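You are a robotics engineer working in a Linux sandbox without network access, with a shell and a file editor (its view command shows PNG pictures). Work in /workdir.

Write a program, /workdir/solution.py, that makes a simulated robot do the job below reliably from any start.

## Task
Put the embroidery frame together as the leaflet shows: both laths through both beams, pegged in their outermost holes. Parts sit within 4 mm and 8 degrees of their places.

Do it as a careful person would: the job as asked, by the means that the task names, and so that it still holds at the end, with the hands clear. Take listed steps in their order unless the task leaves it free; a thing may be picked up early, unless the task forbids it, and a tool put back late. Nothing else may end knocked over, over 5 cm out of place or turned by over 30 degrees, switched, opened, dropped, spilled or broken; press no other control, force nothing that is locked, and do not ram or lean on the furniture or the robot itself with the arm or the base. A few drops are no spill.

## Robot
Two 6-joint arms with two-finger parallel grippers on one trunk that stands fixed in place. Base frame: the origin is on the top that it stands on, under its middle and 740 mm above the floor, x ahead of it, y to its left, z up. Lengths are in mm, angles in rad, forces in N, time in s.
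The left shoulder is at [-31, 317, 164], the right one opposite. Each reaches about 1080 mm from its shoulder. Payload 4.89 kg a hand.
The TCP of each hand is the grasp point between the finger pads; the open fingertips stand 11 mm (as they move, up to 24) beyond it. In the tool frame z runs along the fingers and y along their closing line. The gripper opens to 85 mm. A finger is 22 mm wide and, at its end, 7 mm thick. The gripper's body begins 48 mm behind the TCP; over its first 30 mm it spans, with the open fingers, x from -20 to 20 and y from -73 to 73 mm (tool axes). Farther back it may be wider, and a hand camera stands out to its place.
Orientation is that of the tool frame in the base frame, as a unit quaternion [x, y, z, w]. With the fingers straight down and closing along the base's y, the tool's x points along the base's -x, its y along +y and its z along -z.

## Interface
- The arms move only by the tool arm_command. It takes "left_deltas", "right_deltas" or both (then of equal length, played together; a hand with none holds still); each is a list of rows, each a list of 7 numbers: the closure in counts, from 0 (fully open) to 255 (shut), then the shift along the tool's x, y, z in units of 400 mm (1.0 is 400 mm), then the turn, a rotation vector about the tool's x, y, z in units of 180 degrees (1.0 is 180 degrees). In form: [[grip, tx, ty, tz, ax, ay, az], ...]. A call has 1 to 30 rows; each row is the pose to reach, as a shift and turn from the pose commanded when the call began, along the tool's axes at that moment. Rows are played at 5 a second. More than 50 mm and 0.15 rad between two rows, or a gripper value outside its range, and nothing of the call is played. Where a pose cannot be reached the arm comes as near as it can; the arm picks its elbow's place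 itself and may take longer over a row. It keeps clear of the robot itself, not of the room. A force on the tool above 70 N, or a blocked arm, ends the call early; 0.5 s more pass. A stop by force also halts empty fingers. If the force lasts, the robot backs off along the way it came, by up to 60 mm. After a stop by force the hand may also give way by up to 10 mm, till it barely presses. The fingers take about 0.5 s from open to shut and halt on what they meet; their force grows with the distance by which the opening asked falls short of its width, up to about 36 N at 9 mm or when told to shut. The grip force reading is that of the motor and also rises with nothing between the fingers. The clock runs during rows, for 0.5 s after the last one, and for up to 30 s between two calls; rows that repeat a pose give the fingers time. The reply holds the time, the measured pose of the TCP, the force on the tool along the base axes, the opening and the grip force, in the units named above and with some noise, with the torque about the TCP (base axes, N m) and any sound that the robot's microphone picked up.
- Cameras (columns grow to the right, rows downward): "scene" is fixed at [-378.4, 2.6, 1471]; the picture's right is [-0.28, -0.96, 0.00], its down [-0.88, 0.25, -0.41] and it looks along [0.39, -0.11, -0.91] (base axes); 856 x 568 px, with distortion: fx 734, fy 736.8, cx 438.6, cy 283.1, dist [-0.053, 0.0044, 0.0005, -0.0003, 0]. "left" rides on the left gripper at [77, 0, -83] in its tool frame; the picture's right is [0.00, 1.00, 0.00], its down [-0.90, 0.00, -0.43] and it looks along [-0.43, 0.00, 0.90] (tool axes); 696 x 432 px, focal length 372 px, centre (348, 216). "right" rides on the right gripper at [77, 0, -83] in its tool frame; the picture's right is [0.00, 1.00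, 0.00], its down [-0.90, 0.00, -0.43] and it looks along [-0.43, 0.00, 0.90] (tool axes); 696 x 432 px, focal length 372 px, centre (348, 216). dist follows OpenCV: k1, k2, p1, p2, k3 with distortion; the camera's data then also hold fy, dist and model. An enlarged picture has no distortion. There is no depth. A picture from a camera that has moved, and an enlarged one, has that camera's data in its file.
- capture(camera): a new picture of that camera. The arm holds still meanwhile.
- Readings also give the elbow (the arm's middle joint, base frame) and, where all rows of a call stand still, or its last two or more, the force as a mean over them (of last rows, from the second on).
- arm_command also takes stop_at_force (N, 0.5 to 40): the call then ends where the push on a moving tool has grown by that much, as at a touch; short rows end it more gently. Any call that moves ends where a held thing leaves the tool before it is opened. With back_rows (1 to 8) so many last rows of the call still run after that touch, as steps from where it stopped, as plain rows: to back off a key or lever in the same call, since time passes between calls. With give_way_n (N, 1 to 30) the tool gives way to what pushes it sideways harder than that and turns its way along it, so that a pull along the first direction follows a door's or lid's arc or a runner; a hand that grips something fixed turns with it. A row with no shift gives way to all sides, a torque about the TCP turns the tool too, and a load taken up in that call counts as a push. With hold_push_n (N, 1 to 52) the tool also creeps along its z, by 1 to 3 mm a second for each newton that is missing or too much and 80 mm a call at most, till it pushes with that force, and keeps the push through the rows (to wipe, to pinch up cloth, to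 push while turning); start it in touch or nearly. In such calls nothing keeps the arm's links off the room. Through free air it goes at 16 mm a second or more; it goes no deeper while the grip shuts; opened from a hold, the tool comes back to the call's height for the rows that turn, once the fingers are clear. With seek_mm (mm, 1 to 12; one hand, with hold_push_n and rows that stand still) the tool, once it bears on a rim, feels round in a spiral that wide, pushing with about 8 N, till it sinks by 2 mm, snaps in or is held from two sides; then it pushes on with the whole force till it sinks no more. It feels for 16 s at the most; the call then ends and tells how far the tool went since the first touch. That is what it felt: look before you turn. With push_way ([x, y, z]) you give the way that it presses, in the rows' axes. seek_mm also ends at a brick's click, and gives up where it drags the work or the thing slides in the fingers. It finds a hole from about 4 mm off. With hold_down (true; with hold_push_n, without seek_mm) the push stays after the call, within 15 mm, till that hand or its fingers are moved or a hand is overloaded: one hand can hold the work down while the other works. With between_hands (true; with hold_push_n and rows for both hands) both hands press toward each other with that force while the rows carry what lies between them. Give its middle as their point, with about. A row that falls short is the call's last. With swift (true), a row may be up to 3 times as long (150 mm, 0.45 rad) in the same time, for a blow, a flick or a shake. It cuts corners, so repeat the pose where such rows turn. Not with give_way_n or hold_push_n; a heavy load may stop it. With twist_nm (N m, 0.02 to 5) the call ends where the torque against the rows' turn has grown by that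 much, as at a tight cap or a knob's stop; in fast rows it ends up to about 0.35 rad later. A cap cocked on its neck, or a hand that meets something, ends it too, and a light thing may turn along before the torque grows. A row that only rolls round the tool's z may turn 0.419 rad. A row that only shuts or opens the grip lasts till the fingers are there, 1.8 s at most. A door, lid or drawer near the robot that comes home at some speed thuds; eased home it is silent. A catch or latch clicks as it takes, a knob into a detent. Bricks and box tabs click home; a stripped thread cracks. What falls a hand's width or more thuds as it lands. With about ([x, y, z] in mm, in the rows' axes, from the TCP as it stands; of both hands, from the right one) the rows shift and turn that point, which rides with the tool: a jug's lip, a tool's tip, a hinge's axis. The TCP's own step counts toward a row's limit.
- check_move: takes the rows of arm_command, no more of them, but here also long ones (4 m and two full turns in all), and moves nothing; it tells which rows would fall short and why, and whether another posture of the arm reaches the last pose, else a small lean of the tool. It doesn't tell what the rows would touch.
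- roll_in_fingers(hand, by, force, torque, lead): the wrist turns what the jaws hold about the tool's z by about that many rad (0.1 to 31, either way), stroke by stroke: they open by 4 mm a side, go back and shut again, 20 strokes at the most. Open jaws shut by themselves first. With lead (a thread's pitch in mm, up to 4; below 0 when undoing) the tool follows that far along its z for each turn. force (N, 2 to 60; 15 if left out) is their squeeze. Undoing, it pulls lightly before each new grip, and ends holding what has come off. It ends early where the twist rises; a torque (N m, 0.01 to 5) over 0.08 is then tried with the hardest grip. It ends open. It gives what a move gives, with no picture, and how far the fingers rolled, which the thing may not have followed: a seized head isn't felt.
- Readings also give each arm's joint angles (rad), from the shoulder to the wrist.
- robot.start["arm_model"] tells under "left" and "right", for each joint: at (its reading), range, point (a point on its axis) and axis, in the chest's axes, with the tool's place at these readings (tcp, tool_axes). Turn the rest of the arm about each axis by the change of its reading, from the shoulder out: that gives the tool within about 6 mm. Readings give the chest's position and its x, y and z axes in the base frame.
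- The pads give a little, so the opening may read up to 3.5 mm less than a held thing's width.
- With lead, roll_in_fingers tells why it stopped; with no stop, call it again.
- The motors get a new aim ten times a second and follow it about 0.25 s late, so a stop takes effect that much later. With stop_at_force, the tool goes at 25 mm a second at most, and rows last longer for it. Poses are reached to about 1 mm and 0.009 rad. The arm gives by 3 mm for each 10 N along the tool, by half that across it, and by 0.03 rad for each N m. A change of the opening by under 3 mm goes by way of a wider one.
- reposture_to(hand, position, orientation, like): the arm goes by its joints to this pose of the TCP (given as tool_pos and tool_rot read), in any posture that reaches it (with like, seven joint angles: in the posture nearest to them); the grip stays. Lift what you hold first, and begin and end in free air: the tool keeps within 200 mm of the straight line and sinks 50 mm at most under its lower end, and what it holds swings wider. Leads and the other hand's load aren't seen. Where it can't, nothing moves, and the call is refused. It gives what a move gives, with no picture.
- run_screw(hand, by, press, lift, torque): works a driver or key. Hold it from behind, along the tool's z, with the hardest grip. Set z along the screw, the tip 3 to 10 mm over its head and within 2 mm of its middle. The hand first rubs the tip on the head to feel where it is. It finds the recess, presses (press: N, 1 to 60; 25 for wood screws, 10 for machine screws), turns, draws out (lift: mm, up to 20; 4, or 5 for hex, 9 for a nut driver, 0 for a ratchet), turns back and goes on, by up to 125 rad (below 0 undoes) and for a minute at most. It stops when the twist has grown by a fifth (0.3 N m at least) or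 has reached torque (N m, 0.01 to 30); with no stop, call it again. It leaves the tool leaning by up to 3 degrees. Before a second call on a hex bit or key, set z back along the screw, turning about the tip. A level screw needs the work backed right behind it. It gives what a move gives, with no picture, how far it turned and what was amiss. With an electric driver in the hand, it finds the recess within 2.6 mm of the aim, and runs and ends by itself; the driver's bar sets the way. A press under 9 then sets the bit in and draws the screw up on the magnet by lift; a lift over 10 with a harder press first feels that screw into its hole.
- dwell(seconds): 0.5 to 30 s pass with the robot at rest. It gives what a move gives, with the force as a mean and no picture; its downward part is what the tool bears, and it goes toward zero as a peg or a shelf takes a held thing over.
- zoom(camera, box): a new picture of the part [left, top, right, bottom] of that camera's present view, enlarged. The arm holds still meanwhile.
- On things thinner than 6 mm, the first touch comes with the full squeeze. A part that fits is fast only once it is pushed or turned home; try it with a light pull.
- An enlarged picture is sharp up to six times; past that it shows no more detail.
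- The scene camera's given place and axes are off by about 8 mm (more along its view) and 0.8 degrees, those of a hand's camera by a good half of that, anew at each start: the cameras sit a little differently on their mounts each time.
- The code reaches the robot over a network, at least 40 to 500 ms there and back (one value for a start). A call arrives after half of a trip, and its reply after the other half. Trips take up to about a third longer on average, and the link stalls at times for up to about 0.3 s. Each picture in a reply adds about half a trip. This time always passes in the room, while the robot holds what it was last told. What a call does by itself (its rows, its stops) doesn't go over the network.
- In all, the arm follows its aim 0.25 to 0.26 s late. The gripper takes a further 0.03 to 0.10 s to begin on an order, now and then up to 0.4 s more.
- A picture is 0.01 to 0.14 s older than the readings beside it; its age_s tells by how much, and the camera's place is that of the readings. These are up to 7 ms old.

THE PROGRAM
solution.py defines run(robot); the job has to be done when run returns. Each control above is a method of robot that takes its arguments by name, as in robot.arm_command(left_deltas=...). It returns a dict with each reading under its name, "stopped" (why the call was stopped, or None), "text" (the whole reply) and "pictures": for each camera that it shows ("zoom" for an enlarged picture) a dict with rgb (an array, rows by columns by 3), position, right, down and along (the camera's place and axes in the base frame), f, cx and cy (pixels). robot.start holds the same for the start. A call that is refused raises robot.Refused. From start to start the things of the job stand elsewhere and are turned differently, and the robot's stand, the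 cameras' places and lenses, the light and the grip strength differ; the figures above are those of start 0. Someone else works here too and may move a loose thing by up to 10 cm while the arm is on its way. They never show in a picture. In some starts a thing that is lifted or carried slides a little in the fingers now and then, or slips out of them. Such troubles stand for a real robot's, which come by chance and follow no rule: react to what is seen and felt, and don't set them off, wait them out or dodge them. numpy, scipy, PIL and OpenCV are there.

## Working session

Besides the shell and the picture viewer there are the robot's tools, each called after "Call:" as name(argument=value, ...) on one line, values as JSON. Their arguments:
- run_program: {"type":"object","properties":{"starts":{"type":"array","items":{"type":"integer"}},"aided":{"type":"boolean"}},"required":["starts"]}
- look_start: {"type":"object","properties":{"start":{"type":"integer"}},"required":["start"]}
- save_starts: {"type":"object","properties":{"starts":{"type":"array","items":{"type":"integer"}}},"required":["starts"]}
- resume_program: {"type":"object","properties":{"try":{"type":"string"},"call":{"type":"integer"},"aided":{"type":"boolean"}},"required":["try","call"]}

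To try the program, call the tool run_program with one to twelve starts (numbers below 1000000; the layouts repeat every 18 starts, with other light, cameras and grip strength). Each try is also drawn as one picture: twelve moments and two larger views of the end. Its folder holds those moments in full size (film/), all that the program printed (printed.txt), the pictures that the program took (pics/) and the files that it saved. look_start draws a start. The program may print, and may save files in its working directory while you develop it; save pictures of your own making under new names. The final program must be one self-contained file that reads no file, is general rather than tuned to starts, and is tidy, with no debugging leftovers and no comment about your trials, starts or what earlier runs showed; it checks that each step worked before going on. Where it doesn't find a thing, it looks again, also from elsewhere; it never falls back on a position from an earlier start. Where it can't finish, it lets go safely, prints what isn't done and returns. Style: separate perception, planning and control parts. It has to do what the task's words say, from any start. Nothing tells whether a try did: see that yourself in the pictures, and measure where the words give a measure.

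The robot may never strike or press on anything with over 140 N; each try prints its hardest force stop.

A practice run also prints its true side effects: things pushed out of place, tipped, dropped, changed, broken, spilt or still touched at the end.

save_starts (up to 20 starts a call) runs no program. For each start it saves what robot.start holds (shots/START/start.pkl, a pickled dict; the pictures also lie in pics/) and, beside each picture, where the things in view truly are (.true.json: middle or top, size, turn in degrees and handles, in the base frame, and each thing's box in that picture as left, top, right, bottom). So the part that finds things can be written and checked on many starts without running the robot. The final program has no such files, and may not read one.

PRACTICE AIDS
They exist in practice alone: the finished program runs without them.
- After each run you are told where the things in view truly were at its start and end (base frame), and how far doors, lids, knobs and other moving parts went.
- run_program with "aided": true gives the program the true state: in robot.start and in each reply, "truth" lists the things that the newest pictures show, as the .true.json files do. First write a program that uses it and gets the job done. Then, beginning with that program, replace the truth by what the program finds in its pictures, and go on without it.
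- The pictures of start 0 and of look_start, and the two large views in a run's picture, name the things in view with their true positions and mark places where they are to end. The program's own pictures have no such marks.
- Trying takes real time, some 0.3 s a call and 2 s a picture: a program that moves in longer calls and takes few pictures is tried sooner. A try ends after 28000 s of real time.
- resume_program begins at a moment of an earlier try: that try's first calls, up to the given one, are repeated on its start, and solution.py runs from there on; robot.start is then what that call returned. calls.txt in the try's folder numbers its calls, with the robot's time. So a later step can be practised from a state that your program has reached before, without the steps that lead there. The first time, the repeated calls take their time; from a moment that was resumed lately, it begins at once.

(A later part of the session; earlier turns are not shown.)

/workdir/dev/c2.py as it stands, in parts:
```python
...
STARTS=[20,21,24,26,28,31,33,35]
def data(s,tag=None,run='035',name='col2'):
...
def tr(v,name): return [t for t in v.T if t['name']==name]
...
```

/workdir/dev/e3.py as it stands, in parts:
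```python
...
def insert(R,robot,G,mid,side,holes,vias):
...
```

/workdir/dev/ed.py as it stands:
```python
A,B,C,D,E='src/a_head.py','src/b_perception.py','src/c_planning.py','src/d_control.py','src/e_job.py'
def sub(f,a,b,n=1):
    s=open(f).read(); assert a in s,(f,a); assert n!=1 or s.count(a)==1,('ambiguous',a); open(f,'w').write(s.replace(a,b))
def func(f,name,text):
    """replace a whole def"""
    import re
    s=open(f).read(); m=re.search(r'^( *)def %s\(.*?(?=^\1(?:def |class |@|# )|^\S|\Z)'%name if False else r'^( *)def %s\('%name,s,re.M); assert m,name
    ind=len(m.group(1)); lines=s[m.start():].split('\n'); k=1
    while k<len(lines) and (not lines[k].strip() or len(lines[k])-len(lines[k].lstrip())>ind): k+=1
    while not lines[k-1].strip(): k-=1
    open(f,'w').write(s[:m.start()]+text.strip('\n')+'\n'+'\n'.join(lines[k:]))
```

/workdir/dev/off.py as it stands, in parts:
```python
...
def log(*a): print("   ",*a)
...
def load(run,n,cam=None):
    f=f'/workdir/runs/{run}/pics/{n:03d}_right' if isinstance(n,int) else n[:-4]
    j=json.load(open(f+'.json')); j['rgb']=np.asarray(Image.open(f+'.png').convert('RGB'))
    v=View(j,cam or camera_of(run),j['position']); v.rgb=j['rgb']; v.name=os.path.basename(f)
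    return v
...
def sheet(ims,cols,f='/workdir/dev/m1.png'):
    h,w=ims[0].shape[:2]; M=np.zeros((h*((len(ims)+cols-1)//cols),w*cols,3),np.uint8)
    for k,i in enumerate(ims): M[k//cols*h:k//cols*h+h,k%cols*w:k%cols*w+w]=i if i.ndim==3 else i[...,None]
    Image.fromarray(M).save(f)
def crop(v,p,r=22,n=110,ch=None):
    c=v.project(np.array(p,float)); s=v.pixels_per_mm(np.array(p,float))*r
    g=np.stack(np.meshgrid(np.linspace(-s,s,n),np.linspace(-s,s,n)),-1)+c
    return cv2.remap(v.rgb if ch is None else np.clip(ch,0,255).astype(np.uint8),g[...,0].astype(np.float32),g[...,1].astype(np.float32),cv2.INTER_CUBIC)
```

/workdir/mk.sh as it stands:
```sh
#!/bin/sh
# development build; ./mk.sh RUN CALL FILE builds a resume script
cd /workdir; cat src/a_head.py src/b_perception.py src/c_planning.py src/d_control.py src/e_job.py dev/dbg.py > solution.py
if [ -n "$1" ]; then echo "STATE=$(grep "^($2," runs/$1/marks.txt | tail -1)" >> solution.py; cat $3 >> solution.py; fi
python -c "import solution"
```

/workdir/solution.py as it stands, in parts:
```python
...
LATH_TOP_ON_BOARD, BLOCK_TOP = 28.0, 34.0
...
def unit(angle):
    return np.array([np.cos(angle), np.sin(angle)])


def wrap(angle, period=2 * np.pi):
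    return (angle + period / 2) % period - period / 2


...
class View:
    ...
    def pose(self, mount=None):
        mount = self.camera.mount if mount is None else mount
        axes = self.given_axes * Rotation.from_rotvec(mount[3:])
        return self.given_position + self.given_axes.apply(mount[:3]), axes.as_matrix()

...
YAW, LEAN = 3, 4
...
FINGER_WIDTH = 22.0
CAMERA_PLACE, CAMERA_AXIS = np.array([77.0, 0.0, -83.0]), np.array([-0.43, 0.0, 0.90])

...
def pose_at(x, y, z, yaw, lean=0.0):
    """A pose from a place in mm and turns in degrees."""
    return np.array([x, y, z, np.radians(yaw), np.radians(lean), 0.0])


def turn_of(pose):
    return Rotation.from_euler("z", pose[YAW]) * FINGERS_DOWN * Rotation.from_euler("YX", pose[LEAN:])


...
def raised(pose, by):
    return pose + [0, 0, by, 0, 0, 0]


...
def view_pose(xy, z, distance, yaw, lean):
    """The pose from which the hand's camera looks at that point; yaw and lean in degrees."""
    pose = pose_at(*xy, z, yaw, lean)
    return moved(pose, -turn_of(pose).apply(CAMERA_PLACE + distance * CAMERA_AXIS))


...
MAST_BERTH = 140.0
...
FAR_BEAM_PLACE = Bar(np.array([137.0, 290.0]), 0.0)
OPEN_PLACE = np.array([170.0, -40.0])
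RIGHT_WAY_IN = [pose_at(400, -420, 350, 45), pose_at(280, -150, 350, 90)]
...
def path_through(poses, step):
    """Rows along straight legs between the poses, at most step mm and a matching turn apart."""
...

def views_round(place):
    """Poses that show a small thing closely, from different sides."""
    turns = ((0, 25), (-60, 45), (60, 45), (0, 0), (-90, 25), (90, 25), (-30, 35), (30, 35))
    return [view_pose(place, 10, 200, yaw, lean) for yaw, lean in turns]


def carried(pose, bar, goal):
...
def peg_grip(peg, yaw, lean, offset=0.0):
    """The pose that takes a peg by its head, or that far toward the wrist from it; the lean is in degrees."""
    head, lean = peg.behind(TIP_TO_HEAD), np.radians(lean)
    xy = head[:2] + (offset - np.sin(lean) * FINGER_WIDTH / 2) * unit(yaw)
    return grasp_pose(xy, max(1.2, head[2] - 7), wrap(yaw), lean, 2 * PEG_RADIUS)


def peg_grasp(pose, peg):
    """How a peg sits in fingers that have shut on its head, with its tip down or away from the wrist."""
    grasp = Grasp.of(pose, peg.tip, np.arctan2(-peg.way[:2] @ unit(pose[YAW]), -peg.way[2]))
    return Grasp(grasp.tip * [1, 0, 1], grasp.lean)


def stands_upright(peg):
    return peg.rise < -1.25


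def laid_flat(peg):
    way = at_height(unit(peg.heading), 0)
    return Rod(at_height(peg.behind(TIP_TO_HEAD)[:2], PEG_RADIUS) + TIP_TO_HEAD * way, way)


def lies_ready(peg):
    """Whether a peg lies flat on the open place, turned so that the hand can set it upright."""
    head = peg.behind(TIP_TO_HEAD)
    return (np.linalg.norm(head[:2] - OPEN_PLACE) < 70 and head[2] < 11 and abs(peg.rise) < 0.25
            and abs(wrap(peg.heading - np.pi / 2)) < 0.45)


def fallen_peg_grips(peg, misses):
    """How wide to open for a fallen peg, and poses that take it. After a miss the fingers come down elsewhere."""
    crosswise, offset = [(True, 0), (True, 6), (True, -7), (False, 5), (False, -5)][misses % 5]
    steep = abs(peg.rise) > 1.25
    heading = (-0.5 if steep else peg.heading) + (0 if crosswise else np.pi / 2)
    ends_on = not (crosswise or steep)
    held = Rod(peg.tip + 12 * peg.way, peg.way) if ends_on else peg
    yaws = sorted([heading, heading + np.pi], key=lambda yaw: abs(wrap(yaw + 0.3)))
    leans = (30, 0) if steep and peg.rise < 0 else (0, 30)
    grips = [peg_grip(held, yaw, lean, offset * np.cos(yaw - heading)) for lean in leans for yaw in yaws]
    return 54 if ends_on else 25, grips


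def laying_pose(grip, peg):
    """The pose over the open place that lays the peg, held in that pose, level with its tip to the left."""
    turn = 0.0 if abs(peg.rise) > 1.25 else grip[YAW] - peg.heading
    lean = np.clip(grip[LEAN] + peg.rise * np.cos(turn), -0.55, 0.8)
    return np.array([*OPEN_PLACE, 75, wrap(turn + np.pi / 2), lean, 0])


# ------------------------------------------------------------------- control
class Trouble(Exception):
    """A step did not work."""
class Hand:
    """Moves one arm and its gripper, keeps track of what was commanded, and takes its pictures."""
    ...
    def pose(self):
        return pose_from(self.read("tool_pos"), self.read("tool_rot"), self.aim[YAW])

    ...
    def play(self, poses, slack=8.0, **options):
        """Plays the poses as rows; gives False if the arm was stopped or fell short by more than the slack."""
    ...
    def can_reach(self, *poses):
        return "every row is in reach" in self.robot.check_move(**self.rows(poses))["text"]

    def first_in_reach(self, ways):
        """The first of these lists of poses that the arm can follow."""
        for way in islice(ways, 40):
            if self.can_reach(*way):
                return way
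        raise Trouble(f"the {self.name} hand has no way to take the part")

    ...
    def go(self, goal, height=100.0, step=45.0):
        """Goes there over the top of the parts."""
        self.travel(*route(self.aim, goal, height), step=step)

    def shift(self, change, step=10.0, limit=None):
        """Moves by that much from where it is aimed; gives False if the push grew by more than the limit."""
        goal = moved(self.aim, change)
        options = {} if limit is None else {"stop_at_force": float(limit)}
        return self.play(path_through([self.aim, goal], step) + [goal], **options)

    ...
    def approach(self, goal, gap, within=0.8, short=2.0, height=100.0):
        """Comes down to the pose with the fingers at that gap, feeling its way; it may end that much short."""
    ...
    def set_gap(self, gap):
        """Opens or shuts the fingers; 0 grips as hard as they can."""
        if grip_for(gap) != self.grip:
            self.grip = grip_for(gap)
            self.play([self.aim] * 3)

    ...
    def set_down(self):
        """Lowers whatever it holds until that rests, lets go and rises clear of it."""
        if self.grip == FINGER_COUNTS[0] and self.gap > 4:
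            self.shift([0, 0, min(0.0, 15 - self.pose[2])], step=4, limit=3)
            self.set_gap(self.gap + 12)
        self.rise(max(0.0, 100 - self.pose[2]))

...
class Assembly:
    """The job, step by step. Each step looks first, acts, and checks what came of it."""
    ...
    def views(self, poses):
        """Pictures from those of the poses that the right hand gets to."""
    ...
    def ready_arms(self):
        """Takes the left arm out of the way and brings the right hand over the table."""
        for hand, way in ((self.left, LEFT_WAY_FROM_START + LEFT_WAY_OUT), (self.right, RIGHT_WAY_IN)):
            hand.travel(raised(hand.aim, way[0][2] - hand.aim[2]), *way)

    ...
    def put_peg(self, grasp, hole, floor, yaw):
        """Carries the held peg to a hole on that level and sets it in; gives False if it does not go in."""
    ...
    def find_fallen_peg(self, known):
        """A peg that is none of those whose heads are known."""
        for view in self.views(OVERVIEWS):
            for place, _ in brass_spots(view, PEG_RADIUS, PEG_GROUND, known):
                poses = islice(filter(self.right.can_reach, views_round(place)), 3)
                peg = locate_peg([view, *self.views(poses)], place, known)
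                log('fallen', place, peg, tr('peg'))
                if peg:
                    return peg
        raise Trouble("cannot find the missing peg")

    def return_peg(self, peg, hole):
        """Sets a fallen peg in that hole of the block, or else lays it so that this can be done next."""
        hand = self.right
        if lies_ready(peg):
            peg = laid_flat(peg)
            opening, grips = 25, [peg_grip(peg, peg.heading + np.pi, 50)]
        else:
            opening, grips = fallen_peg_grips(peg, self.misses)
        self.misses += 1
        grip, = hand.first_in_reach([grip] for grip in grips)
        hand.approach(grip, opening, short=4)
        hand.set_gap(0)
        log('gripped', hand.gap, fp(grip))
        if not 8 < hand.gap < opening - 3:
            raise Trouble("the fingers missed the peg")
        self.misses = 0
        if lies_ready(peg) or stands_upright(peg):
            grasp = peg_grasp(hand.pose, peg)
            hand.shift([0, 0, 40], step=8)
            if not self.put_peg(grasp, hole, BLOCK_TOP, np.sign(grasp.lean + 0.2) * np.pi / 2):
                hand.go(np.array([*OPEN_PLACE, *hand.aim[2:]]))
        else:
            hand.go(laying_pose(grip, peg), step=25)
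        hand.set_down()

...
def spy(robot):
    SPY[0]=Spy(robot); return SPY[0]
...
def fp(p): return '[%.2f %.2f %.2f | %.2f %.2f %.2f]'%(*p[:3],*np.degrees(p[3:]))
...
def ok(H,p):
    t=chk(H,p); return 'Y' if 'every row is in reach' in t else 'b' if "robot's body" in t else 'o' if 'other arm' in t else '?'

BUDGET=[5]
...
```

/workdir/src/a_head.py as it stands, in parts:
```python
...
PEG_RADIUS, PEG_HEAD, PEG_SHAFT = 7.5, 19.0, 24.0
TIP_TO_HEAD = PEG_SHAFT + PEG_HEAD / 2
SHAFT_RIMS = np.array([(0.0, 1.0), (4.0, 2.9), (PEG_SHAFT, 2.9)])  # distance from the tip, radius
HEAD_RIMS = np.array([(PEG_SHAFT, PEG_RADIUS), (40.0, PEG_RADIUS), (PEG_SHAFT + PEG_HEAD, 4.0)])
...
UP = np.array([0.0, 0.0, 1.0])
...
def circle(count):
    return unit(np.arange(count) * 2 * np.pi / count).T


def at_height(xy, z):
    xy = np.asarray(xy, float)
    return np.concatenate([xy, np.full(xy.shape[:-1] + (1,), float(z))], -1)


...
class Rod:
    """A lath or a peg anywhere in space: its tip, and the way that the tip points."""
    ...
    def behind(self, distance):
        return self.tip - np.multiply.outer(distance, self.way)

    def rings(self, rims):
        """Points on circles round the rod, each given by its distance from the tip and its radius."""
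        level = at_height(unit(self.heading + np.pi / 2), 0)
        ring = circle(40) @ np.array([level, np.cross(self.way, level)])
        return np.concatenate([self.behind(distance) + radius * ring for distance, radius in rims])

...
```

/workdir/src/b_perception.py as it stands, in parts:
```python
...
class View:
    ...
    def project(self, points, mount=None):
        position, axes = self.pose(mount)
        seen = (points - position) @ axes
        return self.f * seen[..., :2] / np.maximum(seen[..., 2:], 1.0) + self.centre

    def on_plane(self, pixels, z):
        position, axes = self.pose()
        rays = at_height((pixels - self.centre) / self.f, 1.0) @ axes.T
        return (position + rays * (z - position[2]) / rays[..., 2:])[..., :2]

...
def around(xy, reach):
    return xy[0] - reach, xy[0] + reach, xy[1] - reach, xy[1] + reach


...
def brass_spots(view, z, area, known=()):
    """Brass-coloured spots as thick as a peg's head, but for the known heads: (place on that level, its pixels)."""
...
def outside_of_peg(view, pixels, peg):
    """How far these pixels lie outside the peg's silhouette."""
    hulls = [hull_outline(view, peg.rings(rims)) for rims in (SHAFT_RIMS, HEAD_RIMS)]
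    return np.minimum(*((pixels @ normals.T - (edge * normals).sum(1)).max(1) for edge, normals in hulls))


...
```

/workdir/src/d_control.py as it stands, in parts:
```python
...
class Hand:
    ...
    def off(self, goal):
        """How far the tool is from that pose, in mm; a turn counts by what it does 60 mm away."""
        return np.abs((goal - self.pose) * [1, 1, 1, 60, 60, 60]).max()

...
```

```bash
cd /workdir && python - <<'EOF'
import sys,time; sys.path.insert(0,'/workdir/dev')
from off import *
ims=[]
for ns,peg in (((320,324,328,332),Rod(np.array([115,-10,43.]),UP)),((428,432,440),Rod(np.array([233,350.5,7.5]),np.array([0,1,0.])))):
  for n in ns:
    v=load('044_start0',n); p=peg.behind(21.5)
    sp=brass_spots(v,7.5,around(p,45)); inside=sp[0][1]
    px=np.argwhere(np.ones(inside.shape))[:,::-1]; m=(outside_of_peg(v,px,peg)<0).reshape(inside.shape)
    print(n,inside.sum(),m.sum(),np.percentile(v.yellow[inside],[10,50,90]), v.camera.mount)
    ims.append(np.dstack([crop(v,p,30,300,inside*255.),crop(v,p,30,300,m*255.),crop(v,p,30,300,v.yellow*200)]))
sheet(ims,4)
EOF
```

```text
320 265 456 [0.55 0.68 0.78] [-3.42 -1.62  0.66 -0.01 -0.   -0.01]
324 590 680 [0.46 0.72 0.79] [-3.42 -1.62  0.66 -0.01 -0.   -0.01]
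328 604 945 [0.51 0.67 0.77] [-3.42 -1.62  0.66 -0.01 -0.   -0.01]
332 496 977 [0.53 0.69 1.01] [-3.42 -1.62  0.66 -0.01 -0.   -0.01]
428 507 685 [0.55 0.68 0.74] [-3.42 -1.62  0.66 -0.01 -0.   -0.01]
432 1107 1386 [0.54 0.71 0.84] [-3.42 -1.62  0.66 -0.01 -0.   -0.01]
440 1097 1455 [0.56 0.72 0.84] [-3.42 -1.62  0.66 -0.01 -0.   -0.01]
```

View /workdir/dev/m1.png

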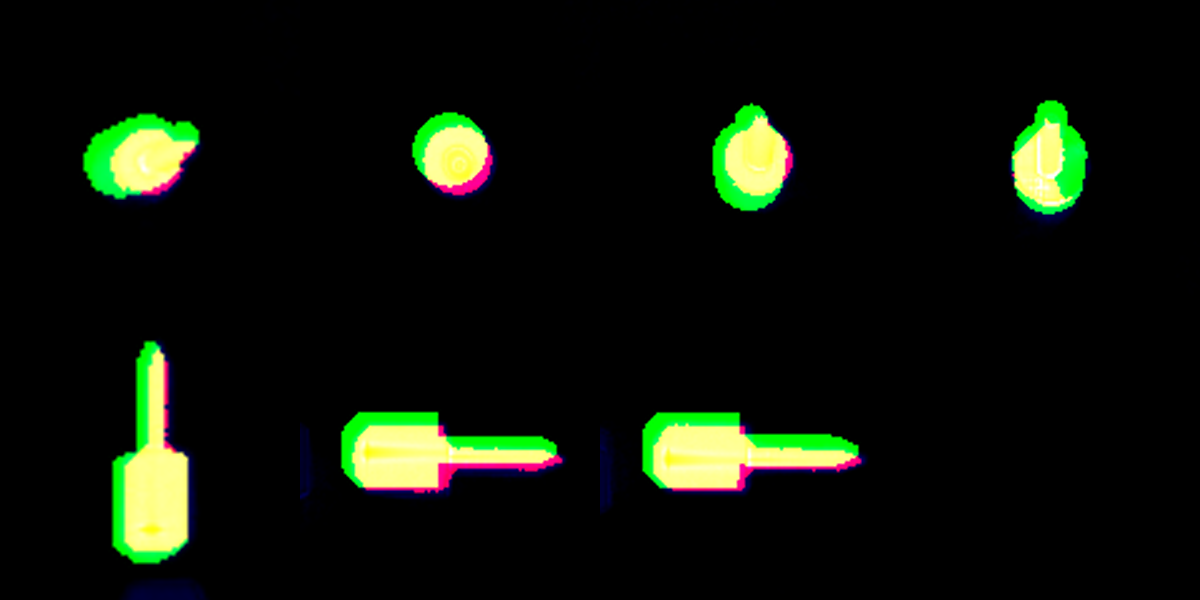

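```bash
cd /workdir && python - <<'EOF'
import sys; sys.path.insert(0,'dev')
from ed import *
func(B,'locate_peg','''
def silhouette(view, core):
    """The pixels round a brass spot, and which of them belong to it once its darker sides are counted."""
    apart = ndimage.distance_transform_edt(~core)
    level = np.clip(np.percentile(view.yellow[(apart > 6) & (apart < 12)], 93) + 0.1, 0.25, 0.5)
    inside = ndimage.binary_fill_holes(ndimage.binary_propagation(core, mask=(view.yellow > level) & (apart < 9)))
    pixels = np.argwhere(apart < 12)[::2]
    return pixels[:, ::-1], inside[tuple(pixels.T)]


def locate_peg(views, near, known):
    """The peg near that place that is none of the known ones, however it lies, by its shape in the views; or None."""
    seen, rays = [], []
    for view in views:
        spots = brass_spots(view, PEG_RADIUS, around(near, 45), known)
        if spots:
            place, core = min(spots, key=lambda spot: np.linalg.norm(spot[0] - near))
            seen.append((view, *silhouette(view, core)))
            middle = view.project(at_height(place, PEG_RADIUS))
            rays.append([at_height(view.on_plane(middle, z), z) for z in range(6, 56, 2)])
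    if len(seen) < 2:
        return None
    head = np.mean(rays, 0)[np.argmin(np.var(rays, 0).sum(1))]

    def peg_of(values):
        way = values[3:6] / np.linalg.norm(values[3:6])
        return Rod(values[:3] + TIP_TO_HEAD * way, way)

    def misses(values, blur):
        peg, swell = peg_of(values), values[6]
        wrong = [0.5 - 0.5 * np.tanh((outside_of_peg(view, pixels, peg) - swell) / blur) - inside
                 for view, pixels, inside in seen]
        sunk = min(0.0, peg.rings([*SHAFT_RIMS, *HEAD_RIMS])[:, 2].min())
        return np.concatenate(wrong + [[3 * sunk, 2 * swell, np.linalg.norm(values[3:6]) / TIP_TO_HEAD - 1]])

    ways = [UP, -UP, *at_height(circle(6), 0.0)]
    fits = [least_squares(misses, [*head, *TIP_TO_HEAD * way, 0], args=(2.0,), max_nfev=12) for way in ways]
    fit = least_squares(misses, min(fits, key=lambda fit: fit.cost).x, args=(1.0,), max_nfev=20)
    wrong = (np.abs(fit.fun) > 0.5).sum() / sum(inside.sum() for _, _, inside in seen)
    log('peg fit', round(wrong, 2), len(seen), round(fit.x[6],2))
    return peg_of(fit.x) if wrong < 0.35 else None
''')
EOF
cat > dev/t_peg.py <<'EOF'
import sys,time; sys.path.insert(0,'/workdir/dev')
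import off
from c2 import *
for ns,p in (((320,324,328,332),(115,-10)),((428,432,440),(233,322)),((472,476,480,485,488),(163,-55)),((507,511,515,519,524),(163,-55))):
    t=time.time(); vs=[off.load('044_start0',n) for n in ns]
    r=off.locate_peg(vs,np.array(p,float),[]); print(p,r and (r.behind(TIP_TO_HEAD),np.degrees([r.heading,r.rise])),'%.1fs'%(time.time()-t))
for s in STARTS:
    V=data(s,'peg')
    if len(V)<3: continue
    V=V[-3:]
    T={tuple(np.round(t['centre'])):t for v in V for t in tr(v,'brass peg') if t['tilt']>5 or t['centre'][2]<30}
    for t in T.values():
        r=locate_peg(V,np.array(t['centre'][:2]),[])
        print(s,t['centre'],t['yaw'],t['tilt'],'->',r and (r.behind(21.5),np.degrees([r.heading,r.rise])))
EOF
python dev/t_peg.py
```

```text
    peg fit 0.18 4 -0.9
(115, -10) (array([116.57,  -8.73,   9.35]), array([18.56, 88.5 ])) 1.5s
    peg fit 0.44 3 -0.96
(233, 322) None 1.6s
    peg fit 0.4 3 -0.54
(163, -55) None 1.8s
    peg fit 0.37 4 -0.77
(163, -55) None 2.2s
    peg fit 0.1 3 -0.66 20 [169.0, 91.0, 8.0] 10.0 90 -> (array([169.08,  90.85,  10.54]), array([-79.54,  -1.86]))
    peg fit 0.07 3 -0.57 20 [171.0, 21.0, 8.0] 11.0 90 -> (array([171.31,  21.33,   9.61]), array([-79.39,   1.31]))
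    peg fit 0.06 2 -0.52 20 [144.0, 210.0, 8.0] 5.0 90 -> (array([144.  , 210.18,   7.51]), array([95.08, -5.6 ]))
    peg fit 0.06 3 -0.67 24 [169.0, 84.0, 8.0] 12.0 90 -> (array([168.99,  83.92,   7.52]), array([-77.93,  -0.56]))
    peg fit 0.1 3 -0.78 24 [136.0, 42.0, 10.0] -58.0 99 -> (array([136.07,  42.22,   9.86]), array([35.27,  7.82]))
    peg fit 0.4 3 -0.41 24 [162.0, 134.0, 18.0] 0.0 135 -> None
    peg fit 0.06 3 -0.45 26 [179.0, 55.0, 8.0] -157.0 90 -> (array([179.07,  55.2 ,   7.33]), array([-65.68,  -1.5 ]))
    peg fit 0.32 3 -0.28 26 [185.0, -21.0, 8.0] -178.0 90 -> (array([183.46, -11.85,  20.67]), array([-108.49,   72.74]))
    peg fit 0.41 3 -0.39 26 [149.0, 94.0, 20.0] 8.0 145 -> None
    peg fit 0.08 3 -0.81 28 [167.0, 72.0, 22.0] -35.0 180 -> (array([166.93,  71.57,  22.66]), array([70.03, 89.54]))
    peg fit 0.05 2 -0.35 28 [130.0, 206.0, 8.0] 30.0 90 -> (array([130.47, 206.27,   7.34]), array([119.59,  -1.95]))
    peg fit 0.07 2 -0.19 28 [167.0, -175.0, 16.0] 11.0 90 -> (array([ 167.02, -175.12,   15.66]), array([-79.29,  -0.23]))
    peg fit 0.05 3 -0.53 31 [111.0, 12.0, 8.0] -26.0 90 -> (array([111.49,  12.09,   7.56]), array([-116.05,   -1.46]))
    peg fit 0.06 3 -0.55 31 [163.0, -4.0, 8.0] -5.0 90 -> (array([163.56,  -4.74,   7.45]), array([-94.94,  -2.27]))
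    peg fit 0.07 2 -0.39 31 [98.0, 264.0, 8.0] -38.0 90 -> (array([ 98.87, 263.74,   8.27]), array([52.65, -0.68]))
    peg fit 0.17 2 -0.77 33 [146.0, 237.0, 8.0] 3.0 90 -> (array([146.72, 233.35,  17.67]), array([92.82, 40.89]))
    peg fit 0.11 3 -0.79 33 [159.0, 60.0, 22.0] -27.0 180 -> (array([159.15,  60.35,  21.86]), array([75.92, 89.28]))
    peg fit 0.06 3 -0.41 33 [172.0, -6.0, 8.0] 164.0 90 -> (array([171.89,  -6.36,   7.35]), array([73.61, -0.11]))
    peg fit 0.52 3 -0.7 35 [146.0, 110.0, 7.0] 73.0 90 -> None
    peg fit 0.52 3 -0.7 35 [153.0, 88.0, 7.0] 17.0 79 -> None
35 [257.0, 17.0, 8.0] 17.0 90 -> None
```

```bash
cd /workdir && python - <<'EOF'
import sys; sys.path.insert(0,'dev')
from ed import *
sub(B,"""    pixels = np.argwhere(apart < 12)[::2]
""","""    pixels = np.argwhere(apart < 12)[::2]
""")
sub(B,"""    ways = [UP, -UP, *at_height(circle(6), 0.0)]
    fits = [least_squares(misses, [*head, *TIP_TO_HEAD * way, 0], args=(2.0,), max_nfev=12) for way in ways]
""","""    guesses = [np.array([*head, *TIP_TO_HEAD * at_height(np.cos(rise) * way, np.sin(rise)), 0])
               for rise in np.radians([-88, -60, -30, 0, 30, 60, 88]) for way in circle(int(2 + 28 * np.cos(rise)))]
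    guesses.sort(key=lambda guess: np.sum(misses(guess, 2.0) ** 2))
    fits = [least_squares(misses, guess, args=(2.0,), max_nfev=15) for guess in guesses[:5]]
""")
EOF
python dev/t_peg.py
```

```text
    peg fit 0.18 4 -0.89
(115, -10) (array([116.51,  -8.62,   9.44]), array([-27.12,  87.62])) 1.5s
    peg fit 0.07 3 -0.58
(233, 322) (array([234.76, 318.73,   7.84]), array([89.32, -1.91])) 1.4s
    peg fit 0.12 3 -0.6
(163, -55) (array([164.05, -55.87,   6.9 ]), array([89.21, -0.  ])) 1.5s
    peg fit 0.11 4 -0.61
(163, -55) (array([164.01, -55.88,   7.09]), array([88.93,  0.  ])) 1.8s
    peg fit 0.1 3 -0.66 20 [169.0, 91.0, 8.0] 10.0 90 -> (array([169.08,  90.85,  10.54]), array([-79.54,  -1.86]))
    peg fit 0.07 3 -0.57 20 [171.0, 21.0, 8.0] 11.0 90 -> (array([171.31,  21.33,   9.61]), array([-79.39,   1.31]))
    peg fit 0.06 2 -0.52 20 [144.0, 210.0, 8.0] 5.0 90 -> (array([144.  , 210.18,   7.52]), array([95.07, -5.59]))
    peg fit 0.06 3 -0.67 24 [169.0, 84.0, 8.0] 12.0 90 -> (array([168.99,  83.92,   7.52]), array([-77.93,  -0.56]))
    peg fit 0.1 3 -0.78 24 [136.0, 42.0, 10.0] -58.0 99 -> (array([136.07,  42.22,   9.86]), array([35.27,  7.82]))
    peg fit 0.41 3 -0.36 24 [162.0, 134.0, 18.0] 0.0 135 -> None
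    peg fit 0.06 3 -0.45 26 [179.0, 55.0, 8.0] -157.0 90 -> (array([179.07,  55.2 ,   7.33]), array([-65.68,  -1.5 ]))
    peg fit 0.05 3 -0.57 26 [185.0, -21.0, 8.0] -178.0 90 -> (array([185.14, -20.45,   7.41]), array([-87.75,  -0.03]))
    peg fit 0.43 3 -0.42 26 [149.0, 94.0, 20.0] 8.0 145 -> None
    peg fit 0.08 3 -0.8 28 [167.0, 72.0, 22.0] -35.0 180 -> (array([166.93,  71.56,  22.64]), array([78.53, 89.41]))
    peg fit 0.05 2 -0.35 28 [130.0, 206.0, 8.0] 30.0 90 -> (array([130.47, 206.27,   7.34]), array([119.59,  -1.95]))
    peg fit 0.07 2 -0.19 28 [167.0, -175.0, 16.0] 11.0 90 -> (array([ 167.02, -175.12,   15.66]), array([-79.29,  -0.23]))
    peg fit 0.05 3 -0.53 31 [111.0, 12.0, 8.0] -26.0 90 -> (array([111.49,  12.09,   7.56]), array([-116.05,   -1.46]))
    peg fit 0.06 3 -0.55 31 [163.0, -4.0, 8.0] -5.0 90 -> (array([163.56,  -4.75,   7.45]), array([-94.93,  -2.27]))
    peg fit 0.08 2 -0.36 31 [98.0, 264.0, 8.0] -38.0 90 -> (array([ 98.86, 263.84,   8.12]), array([52.28, -0.11]))
    peg fit 0.06 2 -0.57 33 [146.0, 237.0, 8.0] 3.0 90 -> (array([146.48, 236.81,   7.38]), array([93.48, -0.65]))
    peg fit 0.11 3 -0.78 33 [159.0, 60.0, 22.0] -27.0 180 -> (array([159.14,  60.36,  21.87]), array([79.14, 89.36]))
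    peg fit 0.06 3 -0.41 33 [172.0, -6.0, 8.0] 164.0 90 -> (array([171.89,  -6.36,   7.35]), array([73.61, -0.11]))
    peg fit 0.52 3 -0.7 35 [146.0, 110.0, 7.0] 73.0 90 -> None
    peg fit 0.52 3 -0.7 35 [153.0, 88.0, 7.0] 17.0 79 -> None
35 [257.0, 17.0, 8.0] 17.0 90 -> None
```

```bash
cd /workdir && python - <<'EOF'
import sys,time; sys.path.insert(0,'/workdir/dev')
from c2 import *
ims=[]
for s,p in ((24,(162,134,18)),(26,(149,94,20)),(35,(257,17,8))):
    for v in data(s,'peg')[-3:]:
        ims+=[crop(v,p,50,200),crop(v,p,50,200,v.yellow*255)]
sheet(ims,6)
EOF
```

```text
(no output)
```

View /workdir/dev/m1.png

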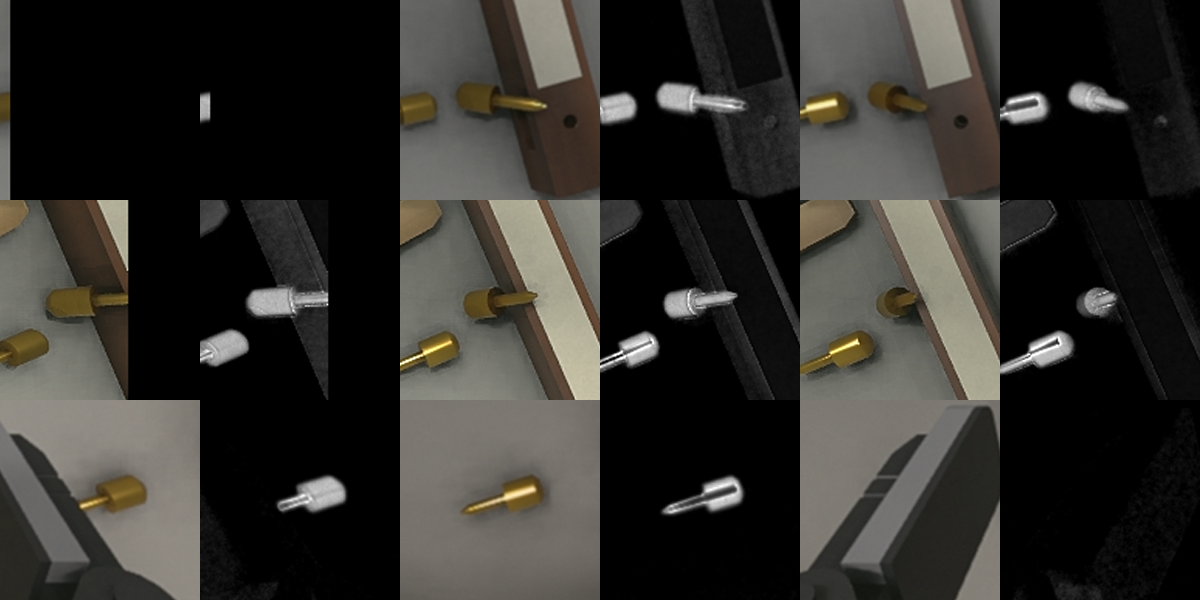

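```bash
cd /workdir && ./mk.sh && cat >> solution.py <<'EOF'
def run(robot):
    robot=spy(robot); job=Assembly(robot); job.ready_arms(); R=job.right
    R.go(pose_at(170,-40,120,0,0)); R.set_gap(25)
    for yaw in (90,60,120,-90,-60):
      for lean in (50,60):
        out=[]
        for x in (130,170):
          for y in (-40,20):
            peg=Rod(at_height(np.array([x,y])-TIP_TO_HEAD*unit(np.radians(yaw)),7.5),at_height(-unit(np.radians(yaw)),0))
            out.append(ok(R,peg_grip(peg,np.radians(yaw),lean)))
        print('grip',yaw,lean,''.join(out))
    for yaw in (-90,-120,90):
      for lean in (-30,-40):
        print('block',yaw,lean,''.join(ok(R,pose_at(x,-270,55,yaw,lean)) for x in (33,83,133,183)))
    for yaw in (0,-90,90,180):
        print('vertical',yaw,' '.join(''.join(ok(R,pose_at(x,y,25,yaw,0)) for x in (60,130,200,270)) for y in (-200,-130,100,330)))
EOF
```

```text
(no output)
```

Call:
run_program(starts=[0], aided=true)

```text
start 0: the program ran to its end; ended at 37 s after 132 calls; force stops 0; side effects: none; picture: runs/045_start0/film.png
truly, at the start (base frame, mm): frame beam middle [139.0, 130.0, 13.0], turned -72.0 degrees; frame beam middle [66.0, 288.0, 13.0], turned -81.0 degrees; frame lath middle [108.0, -160.0, 24.0], turned -90.0 degrees; frame lath middle [108.0, -212.0, 24.0], turned -90.0 degrees; brass peg middle [33.0, -270.0, 32.0], turned 90.0 degrees; brass peg middle [83.0, -270.0, 32.0], turned 90.0 degrees; brass peg middle [133.0, -270.0, 32.0], turned 90.0 degrees; brass peg middle [183.0, -270.0, 32.0], turned 90.0 degrees; frame leaflet middle [403.0, -11.0, 133.0], turned -83.0 degrees; yellow t-shirt middle [322.0, -444.0, 9.0], its own corners (two of the hem, then the upper outer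 ends) [[388.0, -323.0, 2.0], [381.0, -325.0, 16.0], [459.0, -425.0, 9.0], [468.0, -435.0, 10.0]], the middle of its top edge [226.0, -347.0, 23.0], 32% lying open
truly, at the end (base frame, mm): frame beam middle [139.0, 130.0, 13.0], turned -72.0 degrees; frame beam middle [66.0, 288.0, 13.0], turned -81.0 degrees; frame lath middle [108.0, -160.0, 24.0], turned -90.0 degrees; frame lath middle [108.0, -212.0, 24.0], turned -90.0 degrees; brass peg middle [33.0, -270.0, 32.0], turned 90.0 degrees; brass peg middle [83.0, -270.0, 32.0], turned 90.0 degrees; brass peg middle [133.0, -270.0, 32.0], turned 90.0 degrees; brass peg middle [183.0, -270.0, 32.0], turned 90.0 degrees; lath board middle [108.0, -215.0, 17.0], turned -90.0 degrees; frame leaflet middle [403.0, -11.0, 133.0], turned -83.0 degrees; yellow t-shirt middle [322.0, -444.0, 9.0], its own corners (two of the hem, then the upper outer ends) [[388.0, -323.0, 2.0], [381.0, -325.0, 16.0], [459.0, -425.0, 9.0], [468.0, -435.0, 10.0]], the middle of its top edge [226.0, -347.0, 23.0], 32% lying open
grip 90 50 YYYY
grip 90 60 YYYY
grip 60 50 YYYY
grip 60 60 YYYY
grip 120 50 YYYY
grip 120 60 bYYY
grip -90 50 bbbY
grip -90 60 bbbb
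grip -60 50 bYYY
grip -60 60 bYYY
block -90 -30 YYYY
block -90 -40 YYYY
block -120 -30 YYYY
block -120 -40 YYYY
block 90 -30 bbbb
block 90 -40 bbbb
vertical 0 bbYY YYYY YYYY bbYY
vertical -90 bbYY YYYY YYYY ooYY
vertical 90 bbYY YYYY YYYY ooYY
vertical 180 bbYY YYYY YYYY bbYY
```

```bash
cd /workdir && python - <<'EOF'
import sys; sys.path.insert(0,'dev')
from ed import *
sub(C,"CAMERA_PLACE, CAMERA_AXIS =","WRIST_PLACE = np.array([0.0, 0.0, -250.0])\nCAMERA_PLACE, CAMERA_AXIS =")
sub(C,"OPEN_PLACE = np.array([170.0, -40.0])","OPEN_PLACE, LAYING_HEADING, UPRIGHTING_LEAN = np.array([165.0, -30.0]), np.radians(-75), 55")
func(C,'route','''
def lift_over_leaflet(pose):
    """By how much a pose must be raised to keep the wrist and the forearm off the leaflet."""
    ahead, _, height = pose[:3] + turn_of(pose).apply(WRIST_PLACE) - [285, 0, 300]
    return max(0.0, 1.3 * ahead - height) if ahead > 0 else 0.0


def route(start, goal, height):
    """Poses that lead up to that height, round the front of the mast and down to the goal."""
    line = np.linspace(*(raised(pose, max(0.0, height - pose[2])) for pose in (start, goal)), 30)
    line = raised(line, max(map(lift_over_leaflet, line)))
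    first, last, nearest = line[0], line[-1], line[np.argmin(np.linalg.norm(line[:, :2], axis=1))]
    ends = min(np.linalg.norm(first[:2]), np.linalg.norm(last[:2]))
    if np.linalg.norm(nearest[:2]) >= min(MAST_BERTH, ends - 3):
        return [first, last, goal]
    return [first, np.array([MAST_BERTH + 25, 0, *nearest[2:]]), last, goal]
''')
func(C,'views_round','''
def views_round(place):
    """Poses that show a small thing closely, from different sides."""
    turns = ((-90, 0), (0, 0), (90, 0), (90, 45), (45, 25), (-90, 45), (150, 45), (-150, 45), (0, 45))
    return [view_pose(place, 10, 200, yaw, lean) for yaw, lean in turns]
''')
func(C,'stands_upright','''
def is_steep(peg):
    return abs(peg.rise) > 1.25
''')
func(C,'lies_ready','''
def lies_ready(peg):
    """Whether a peg lies flat on the open place, turned so that the hand can set it upright."""
    head = peg.behind(TIP_TO_HEAD)
    return (np.linalg.norm(head[:2] - OPEN_PLACE) < 55 and head[2] < 11 and abs(peg.rise) < 0.2
            and abs(wrap(peg.heading + np.pi / 2)) < 0.6)
''')
func(C,'fallen_peg_grips','''
def fallen_peg_grips(peg, misses):
    """Poses that take a fallen peg, the best first. After a miss the fingers come down elsewhere."""
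    if lies_ready(peg) and not misses:
        yield peg_grip(laid_flat(peg), peg.heading + np.pi, UPRIGHTING_LEAN)
    for turn, offset in np.roll([(0, 0), (0, 6), (0, -7), (np.pi / 2, 5), (np.pi / 2, -5)], -misses, 0):
        heading = turn + (LAYING_HEADING if is_steep(peg) else peg.heading)
        held = Rod(peg.tip + 12 * peg.way, peg.way) if turn and not is_steep(peg) else peg
        for lean in (30, 0) if is_steep(peg) and peg.rise < 0 else (0, 30):
            for yaw in sorted([heading, heading + np.pi], key=lambda yaw: abs(wrap(yaw + 0.1))):
                yield peg_grip(held, yaw, lean, offset * np.cos(yaw - heading))


def opening_for(peg, grip):
    """How wide the fingers are opened to take a fallen peg: across its head, or by both its ends."""
    return 25 if is_steep(peg) or abs(np.sin(grip[YAW] - peg.heading)) < 0.5 else 54
''')
func(C,'laying_pose','''
def laying_pose(grip, peg):
    """The pose over the open place that lays the peg, held in that pose, about level with its tip to the right."""
    turn = np.pi * (grip[LEAN] > 0) if is_steep(peg) else grip[YAW] - peg.heading
    lean = np.clip(grip[LEAN] + peg.rise * np.cos(turn), -0.4, 0.75)
    return np.array([*OPEN_PLACE, 75, wrap(turn + LAYING_HEADING), lean, 0])
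''')
sub(D,'''        return "every row is in reach" in''','''        if self.name == "right" and any(map(lift_over_leaflet, poses)):
            return False
        return "every row is in reach" in''')
sub(D,'if self.name == "right" and any(map','if any(map')
sub(E,"peg = locate_peg([view, *self.views(poses)], place, known)","peg = locate_peg(list(self.views(poses)), place, known)")
sub(E,"poses = islice(filter(self.right.can_reach, views_round(place)), 3)","poses = list(islice(filter(self.right.can_reach, views_round(place)), 3))")
func(E,'return_peg','''
    def return_peg(self, peg, hole):
        """Sets a fallen peg in that hole of the block, or else lays it so that this can be done next."""
        hand = self.right
        grip, = hand.first_in_reach([grip] for grip in fallen_peg_grips(peg, self.misses))
        self.misses += 1
        hand.approach(grip, opening_for(peg, grip), short=4)
        hand.set_gap(0)
        log('gripped', hand.gap, fp(grip))
        if not 8 < hand.gap < opening_for(peg, grip) - 3:
            raise Trouble("the fingers missed the peg")
        self.misses = 0
        if is_steep(peg) and peg.rise < 0 or grip[LEAN] >= np.radians(UPRIGHTING_LEAN):
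            grasp = peg_grasp(hand.pose, peg if is_steep(peg) else laid_flat(peg))
            hand.shift([0, 0, 40], step=8)
            if not self.put_peg(grasp, hole, BLOCK_TOP, np.sign(grasp.lean + 0.2) * np.pi / 2):
                hand.go(np.array([*OPEN_PLACE, *hand.aim[2:]]))
        else:
            hand.go(laying_pose(grip, peg), step=25)
        hand.set_down()
''')
EOF
cat > dev/force.py <<'EOF'

# dev only: lets go of a carried thing at a random moment
import random
DROPS=dict(peg=NPEG,lath=NLATH); RNG=[None]
_travel=Hand.travel
def travel(s,*goals,step=45.0):
    import inspect
    who=inspect.stack()[1].function
    kind='peg' if who=='put_peg' and len(goals)>3 else 'lath' if who=='thread_lath' else None
    if RNG[0] is None: RNG[0]=random.Random(repr(s.robot.start['left_contact_force'])+repr(s.robot.start['right_contact_force']))
    if kind and DROPS[kind]>0 and RNG[0].random()<CHANCE[kind] and s.aim[1]<-100:
        DROPS[kind]-=1
        rows=path_through([s.aim,*goals],step); k=max(2,int(RNG[0].uniform(0.1,1.0)*len(rows))); rows=(rows+[rows[-1]]*3)[:k+2]
        if len(rows)>30: s.play(rows[:-20]); k-=len(rows)-20; rows=rows[-20:]
        r=s.rows(rows)
        for x in r['right_deltas'][k:]: x[0]=150
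        s.reading=s.robot.arm_command(**r); s.aim=rows[-1]; s.grip=150; s.set_gap(0)
        log('FORCED DROP',kind,fp(rows[k-1]))
        raise Trouble('forced drop')
    return _travel(s,*goals,step=step)
Hand.travel=travel
BUDGET[0]=12
EOF
./mk.sh && (echo "NPEG,NLATH,CHANCE=3,0,dict(peg=0.8,lath=0)"; cat dev/force.py) >> solution.py
```

```text
(no output)
```

Call:
run_program(starts=[2,3], aided=true)

```text
start 2: the program ran to its end; ended at 970 s after 586 calls; force stops 0; side effects: none; picture: runs/046_start2/film.png
truly, at the start (base frame, mm): frame beam middle [114.0, 121.0, 13.0], turned -80.0 degrees; frame beam middle [145.0, 292.0, 13.0], turned -74.0 degrees; frame lath middle [137.0, -162.0, 24.0], turned -91.0 degrees; frame lath middle [137.0, -214.0, 24.0], turned -91.0 degrees; brass peg middle [61.0, -271.0, 32.0], turned 89.0 degrees; brass peg middle [111.0, -271.0, 32.0], turned 89.0 degrees; brass peg middle [161.0, -272.0, 32.0], turned 89.0 degrees; brass peg middle [211.0, -273.0, 32.0], turned 89.0 degrees; frame leaflet middle [459.0, 84.0, 133.0], turned -85.0 degrees; yellow t-shirt middle [322.0, -444.0, 9.0], its own corners (two of the hem, then the upper outer ends) [[388.0, -323.0, 2.0], [381.0, -324.0, 16.0], [459.0, -425.0, 9.0], [468.0, -435.0, 10.0]], the middle of its top edge [226.0, -347.0, 23.0], 32% lying open
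truly, at the end (base frame, mm): frame beam middle [137.0, 233.0, 13.0], turned -90.0 degrees; frame beam middle [137.0, 265.0, 13.0], turned -90.0 degrees; frame lath middle [42.0, 174.0, 12.0], turned -180.0 degrees; frame lath middle [232.0, 176.0, 12.0], turned -180.0 degrees; brass peg middle [61.0, -271.0, 32.0], turned 89.0 degrees; brass peg middle [89.0, -232.0, 16.0], turned -164.0 degrees; brass peg middle [161.0, -272.0, 32.0], turned 89.0 degrees; brass peg middle [211.0, -273.0, 32.0], turned -45.0 degrees; lath board middle [137.0, -217.0, 17.0], turned -91.0 degrees; yellow t-shirt middle [322.0, -444.0, 9.0], its own corners (two of the hem, then the upper outer ends) [[388.0, -323.0, 2.0], [381.0, -324.0, 16.0], [459.0, -425.0, 9.0], [468.0, -435.0, 10.0]], the middle of its top edge [226.0, -347.0, 23.0], 32% lying open
61 -272 32 y89 t0> <211 -273 32 y-45 t0>
#523 884s proud -6.311404610069644 [-0.5  0.  -0.3] <61 -271 32 y89 t0> <89 -232 16 y-164 t90> <161 -272 32 y89 t0> <211 -273 32 y-45 t0>
#539 900s peg fit 0.04 2 -0.69
#539 900s fallen [  90.31 -246.58] Rod(tip=array([  83.06, -211.75,   12.81]), way=array([-0.28,  0.95, -0.09])) <61 -271 32 y89 t0> <89 -232 16 y-164 t90> <161 -272 32 y89 t0> <211 -273 32 y-45 t0>
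#546 908s STOP right [89.00 -231.70 49.70 | 106.52 30.13 -0.07] for [88.86 -231.71 35.28 | 106.61 30.00 -0.00]  (right hand): the force on the tool changed by as much as  [0.4 0.3 1.5]
Trouble: the right hand met something on its way down
#546 908s TROUBLE <137 233 13 y-90 t0> <137 265 13 y-90 t0> <42 174 12 y-180 t1> <232 176 12 y-180 t1> <61 -271 31 y89 t0> <89 -232 15 y-164 t90> <161 -272 31 y89 t0> <211 -273 31 y-45 t0>
#550 916s beams (136.72 233.25 0.23d z26.0) (136.66 265.16 0.22d z26.0) rel [ 0.07 31.91] <137 233 13 y-90 t0> <137 265 13 y-90 t0>
#552 920s depth 83.54590714788162 (231.88 176.07 -89.71d z16.0) <42 174 12 y-180 t1> <232 176 12 y-180 t1>
#554 926s pegs {3: array([ 209.88, -273.52]), 2: array([ 160.79, -272.22]), 0: array([  61.29, -271.04])} <61 -271 32 y89 t0> <89 -232 16 y-164 t90> <161 -272 32 y89 t0> <211 -273 32 y-45 t0>
#556 928s pegs {3: array([ 209.88, -273.52]), 2: array([ 160.79, -272.22]), 0: array([  61.29, -271.04])} <61 -271 32 y89 t0> <89 -232 16 y-164 t90> <161 -272 32 y89 t0> <211 -273 32 y-45 t0>
#558 930s pegs {3: array([ 209.88, -273.52]), 2: array([ 160.79, -272.22]), 0: array([  61.29, -271.04])} <61 -271 32 y89 t0> <89 -232 16 y-164 t90> <161 -272 32 y89 t0> <211 -273 32 y-45 t0>
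#561 942s proud -5.811404610069644 [ 1.1 -0.3  0.1] <61 -271 32 y89 t0> <89 -232 16 y-164 t90> <161 -272 32 y89 t0> <211 -273 32 y-45 t0>
#577 958s peg fit 0.04 2 -0.53
#577 958s fallen [  90.3  -246.03] Rod(tip=array([  83.11, -211.71,   12.16]), way=array([-0.28,  0.95, -0.09])) <61 -271 32 y89 t0> <89 -232 16 y-164 t90> <161 -272 32 y89 t0> <211 -273 32 y-45 t0>
#584 967s STOP right [93.00 -244.00 57.30 | 106.60 30.23 -0.02] for [92.81 -244.08 34.08 | 106.61 30.01 0.00]  (right hand): the force on the tool changed by as much as  [0.1 0.4 0. ]
Trouble: the right hand met something on its way down
#584 967s TROUBLE <137 233 13 y-90 t0> <137 265 13 y-90 t0> <42 174 12 y-180 t1> <232 176 12 y-180 t1> <61 -271 31 y89 t0> <89 -232 15 y-164 t90> <161 -272 31 y89 t0> <211 -273 31 y-45 t0>
Not done: peg 1, peg 2, peg 3, peg 4, the last check

start 3: the program ran to its end; ended at 2699 s after 1396 calls; force stops 0; side effects: none; picture: runs/046_start3/film.png
truly, at the start (base frame, mm): frame beam middle [96.0, 140.0, 13.0], turned -68.0 degrees; frame beam middle [62.0, 275.0, 13.0], turned -72.0 degrees; frame lath middle [109.0, -160.0, 24.0], turned -91.0 degrees; frame lath middle [108.0, -212.0, 24.0], turned -91.0 degrees; brass peg middle [32.0, -269.0, 32.0], turned 89.0 degrees; brass peg middle [82.0, -269.0, 32.0], turned 89.0 degrees; brass peg middle [132.0, -270.0, 32.0], turned 89.0 degrees; brass peg middle [182.0, -271.0, 32.0], turned 89.0 degrees; frame leaflet middle [429.0, 2.0, 133.0], turned -87.0 degrees; yellow t-shirt middle [322.0, -444.0, 9.0], its own corners (two of the hem, then the upper outer ends) [[388.0, -323.0, 2.0], [381.0, -325.0, 16.0], [459.0, -425.0, 9.0], [468.0, -435.0, 10.0]], the middle of its top edge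 [226.0, -347.0, 23.0], 32% lying open; lath board middle [108.0, -215.0, 17.0], turned -91.0 degrees
truly, at the end (base frame, mm): frame beam middle [137.0, 233.0, 13.0], turned -89.0 degrees; frame beam middle [137.0, 265.0, 13.0], turned -89.0 degrees; frame lath middle [42.0, 174.0, 12.0], turned -180.0 degrees; frame lath middle [232.0, 177.0, 12.0], turned -180.0 degrees; brass peg middle [181.0, -271.0, 29.0], turned 15.0 degrees; brass peg middle [186.0, -295.0, 32.0], turned -170.0 degrees; lath board middle [118.0, -232.0, 17.0], turned -96.0 degrees; yellow t-shirt middle [322.0, -444.0, 9.0], its own corners (two of the hem, then the upper outer ends) [[388.0, -323.0, 2.0], [381.0, -325.0, 16.0], [459.0, -425.0, 9.0], [468.0, -435.0, 10.0]], the middle of its top edge [226.0, -347.0, 23.0], 31% lying open; frame leaflet middle [429.0, 2.0, 133.0], turned -87.0 degrees
tool changed by as much as [-0.4  0.1  1.1]
#1337 2573s pegs {3: array([ 179.66, -273.96])} <171 -50 7 y17 t90> <169 -43 22 y15 t90> <181 -271 29 y15 t12> <186 -295 32 y-170 t0>
#1339 2576s pegs {3: array([ 179.66, -273.96])} <171 -50 7 y17 t90> <169 -43 22 y15 t90> <181 -271 29 y15 t12> <186 -295 32 y-170 t0>
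#1341 2578s pegs {3: array([ 179.66, -273.96])} <171 -50 7 y17 t90> <169 -43 22 y15 t90> <181 -271 29 y15 t12> <186 -295 32 y-170 t0>
#1352 2599s peg fit 0.22 3 1.72
#1352 2599s fallen [166.61 -32.  ] Rod(tip=array([174.46, -65.01,  14.04]), way=array([ 0.26, -0.96, -0.13])) <171 -50 7 y17 t90> <169 -43 22 y15 t90> <181 -271 29 y15 t12> <186 -295 32 y-170 t0>
#1357 2614s gripped 14.3 [165.90 -32.91 35.55 | -75.06 0.00 0.00]
#1359 2620s STOP right [165.30 -30.10 35.60 | -75.02 -7.11 0.04] for [165.00 -30.08 14.28 | -75.00 -7.32 0.00] 2 (right hand): the force on the tool changed by as much as [0.5 0.9 0.4]
#1364 2632s pegs {3: array([ 179.82, -273.85])} <171 -50 7 y17 t90> <168 -42 22 y15 t90> <181 -271 29 y15 t12> <186 -295 32 y-170 t0>
#1366 2635s pegs {3: array([ 179.82, -273.85])} <171 -50 7 y17 t90> <168 -42 22 y15 t90> <181 -271 29 y15 t12> <186 -295 32 y-170 t0>
#1368 2637s pegs {3: array([ 179.82, -273.85])} <171 -50 7 y17 t90> <168 -42 22 y15 t90> <181 -271 29 y15 t12> <186 -295 32 y-170 t0>
#1379 2658s peg fit 0.23 3 1.76
#1379 2658s fallen [166.3  -32.08] Rod(tip=array([174.94, -64.76,  12.61]), way=array([ 0.27, -0.95, -0.15])) <171 -50 7 y17 t90> <168 -42 22 y15 t90> <181 -271 29 y15 t12> <186 -295 32 y-170 t0>
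#1384 2674s gripped 14.3 [165.79 -32.93 34.89 | -73.96 0.00 0.00]
#1386 2679s STOP right [165.40 -29.90 35.50 | -75.09 -8.58 0.06] for [165.00 -29.90 15.08 | -75.00 -8.66 -0.00] 2 (right hand): the force on the tool changed by as much as [0.7 1.  0.1]
#1391 2691s pegs {3: array([ 179.69, -274.03])} <171 -51 7 y17 t90> <169 -43 22 y15 t90> <181 -271 29 y15 t12> <186 -295 32 y-170 t0>
#1393 2694s pegs {3: array([ 179.69, -274.03])} <171 -51 7 y17 t90> <169 -43 22 y15 t90> <181 -271 29 y15 t12> <186 -295 32 y-170 t0>
#1395 2696s pegs {3: array([ 179.69, -274.03])} <171 -51 7 y17 t90> <169 -43 22 y15 t90> <181 -271 29 y15 t12> <186 -295 32 y-170 t0>
Trouble: a peg does not come back to the block
#1395 2696s TROUBLE <137 233 13 y-89 t0> <137 265 13 y-89 t0> <42 174 12 y-180 t1> <232 177 12 y-180 t1> <171 -51 7 y17 t90> <169 -43 22 y15 t90> <181 -271 29 y15 t12> <186 -295 32 y-170 t0>
Not done: peg 1, peg 2, peg 3, peg 4, the last check
```

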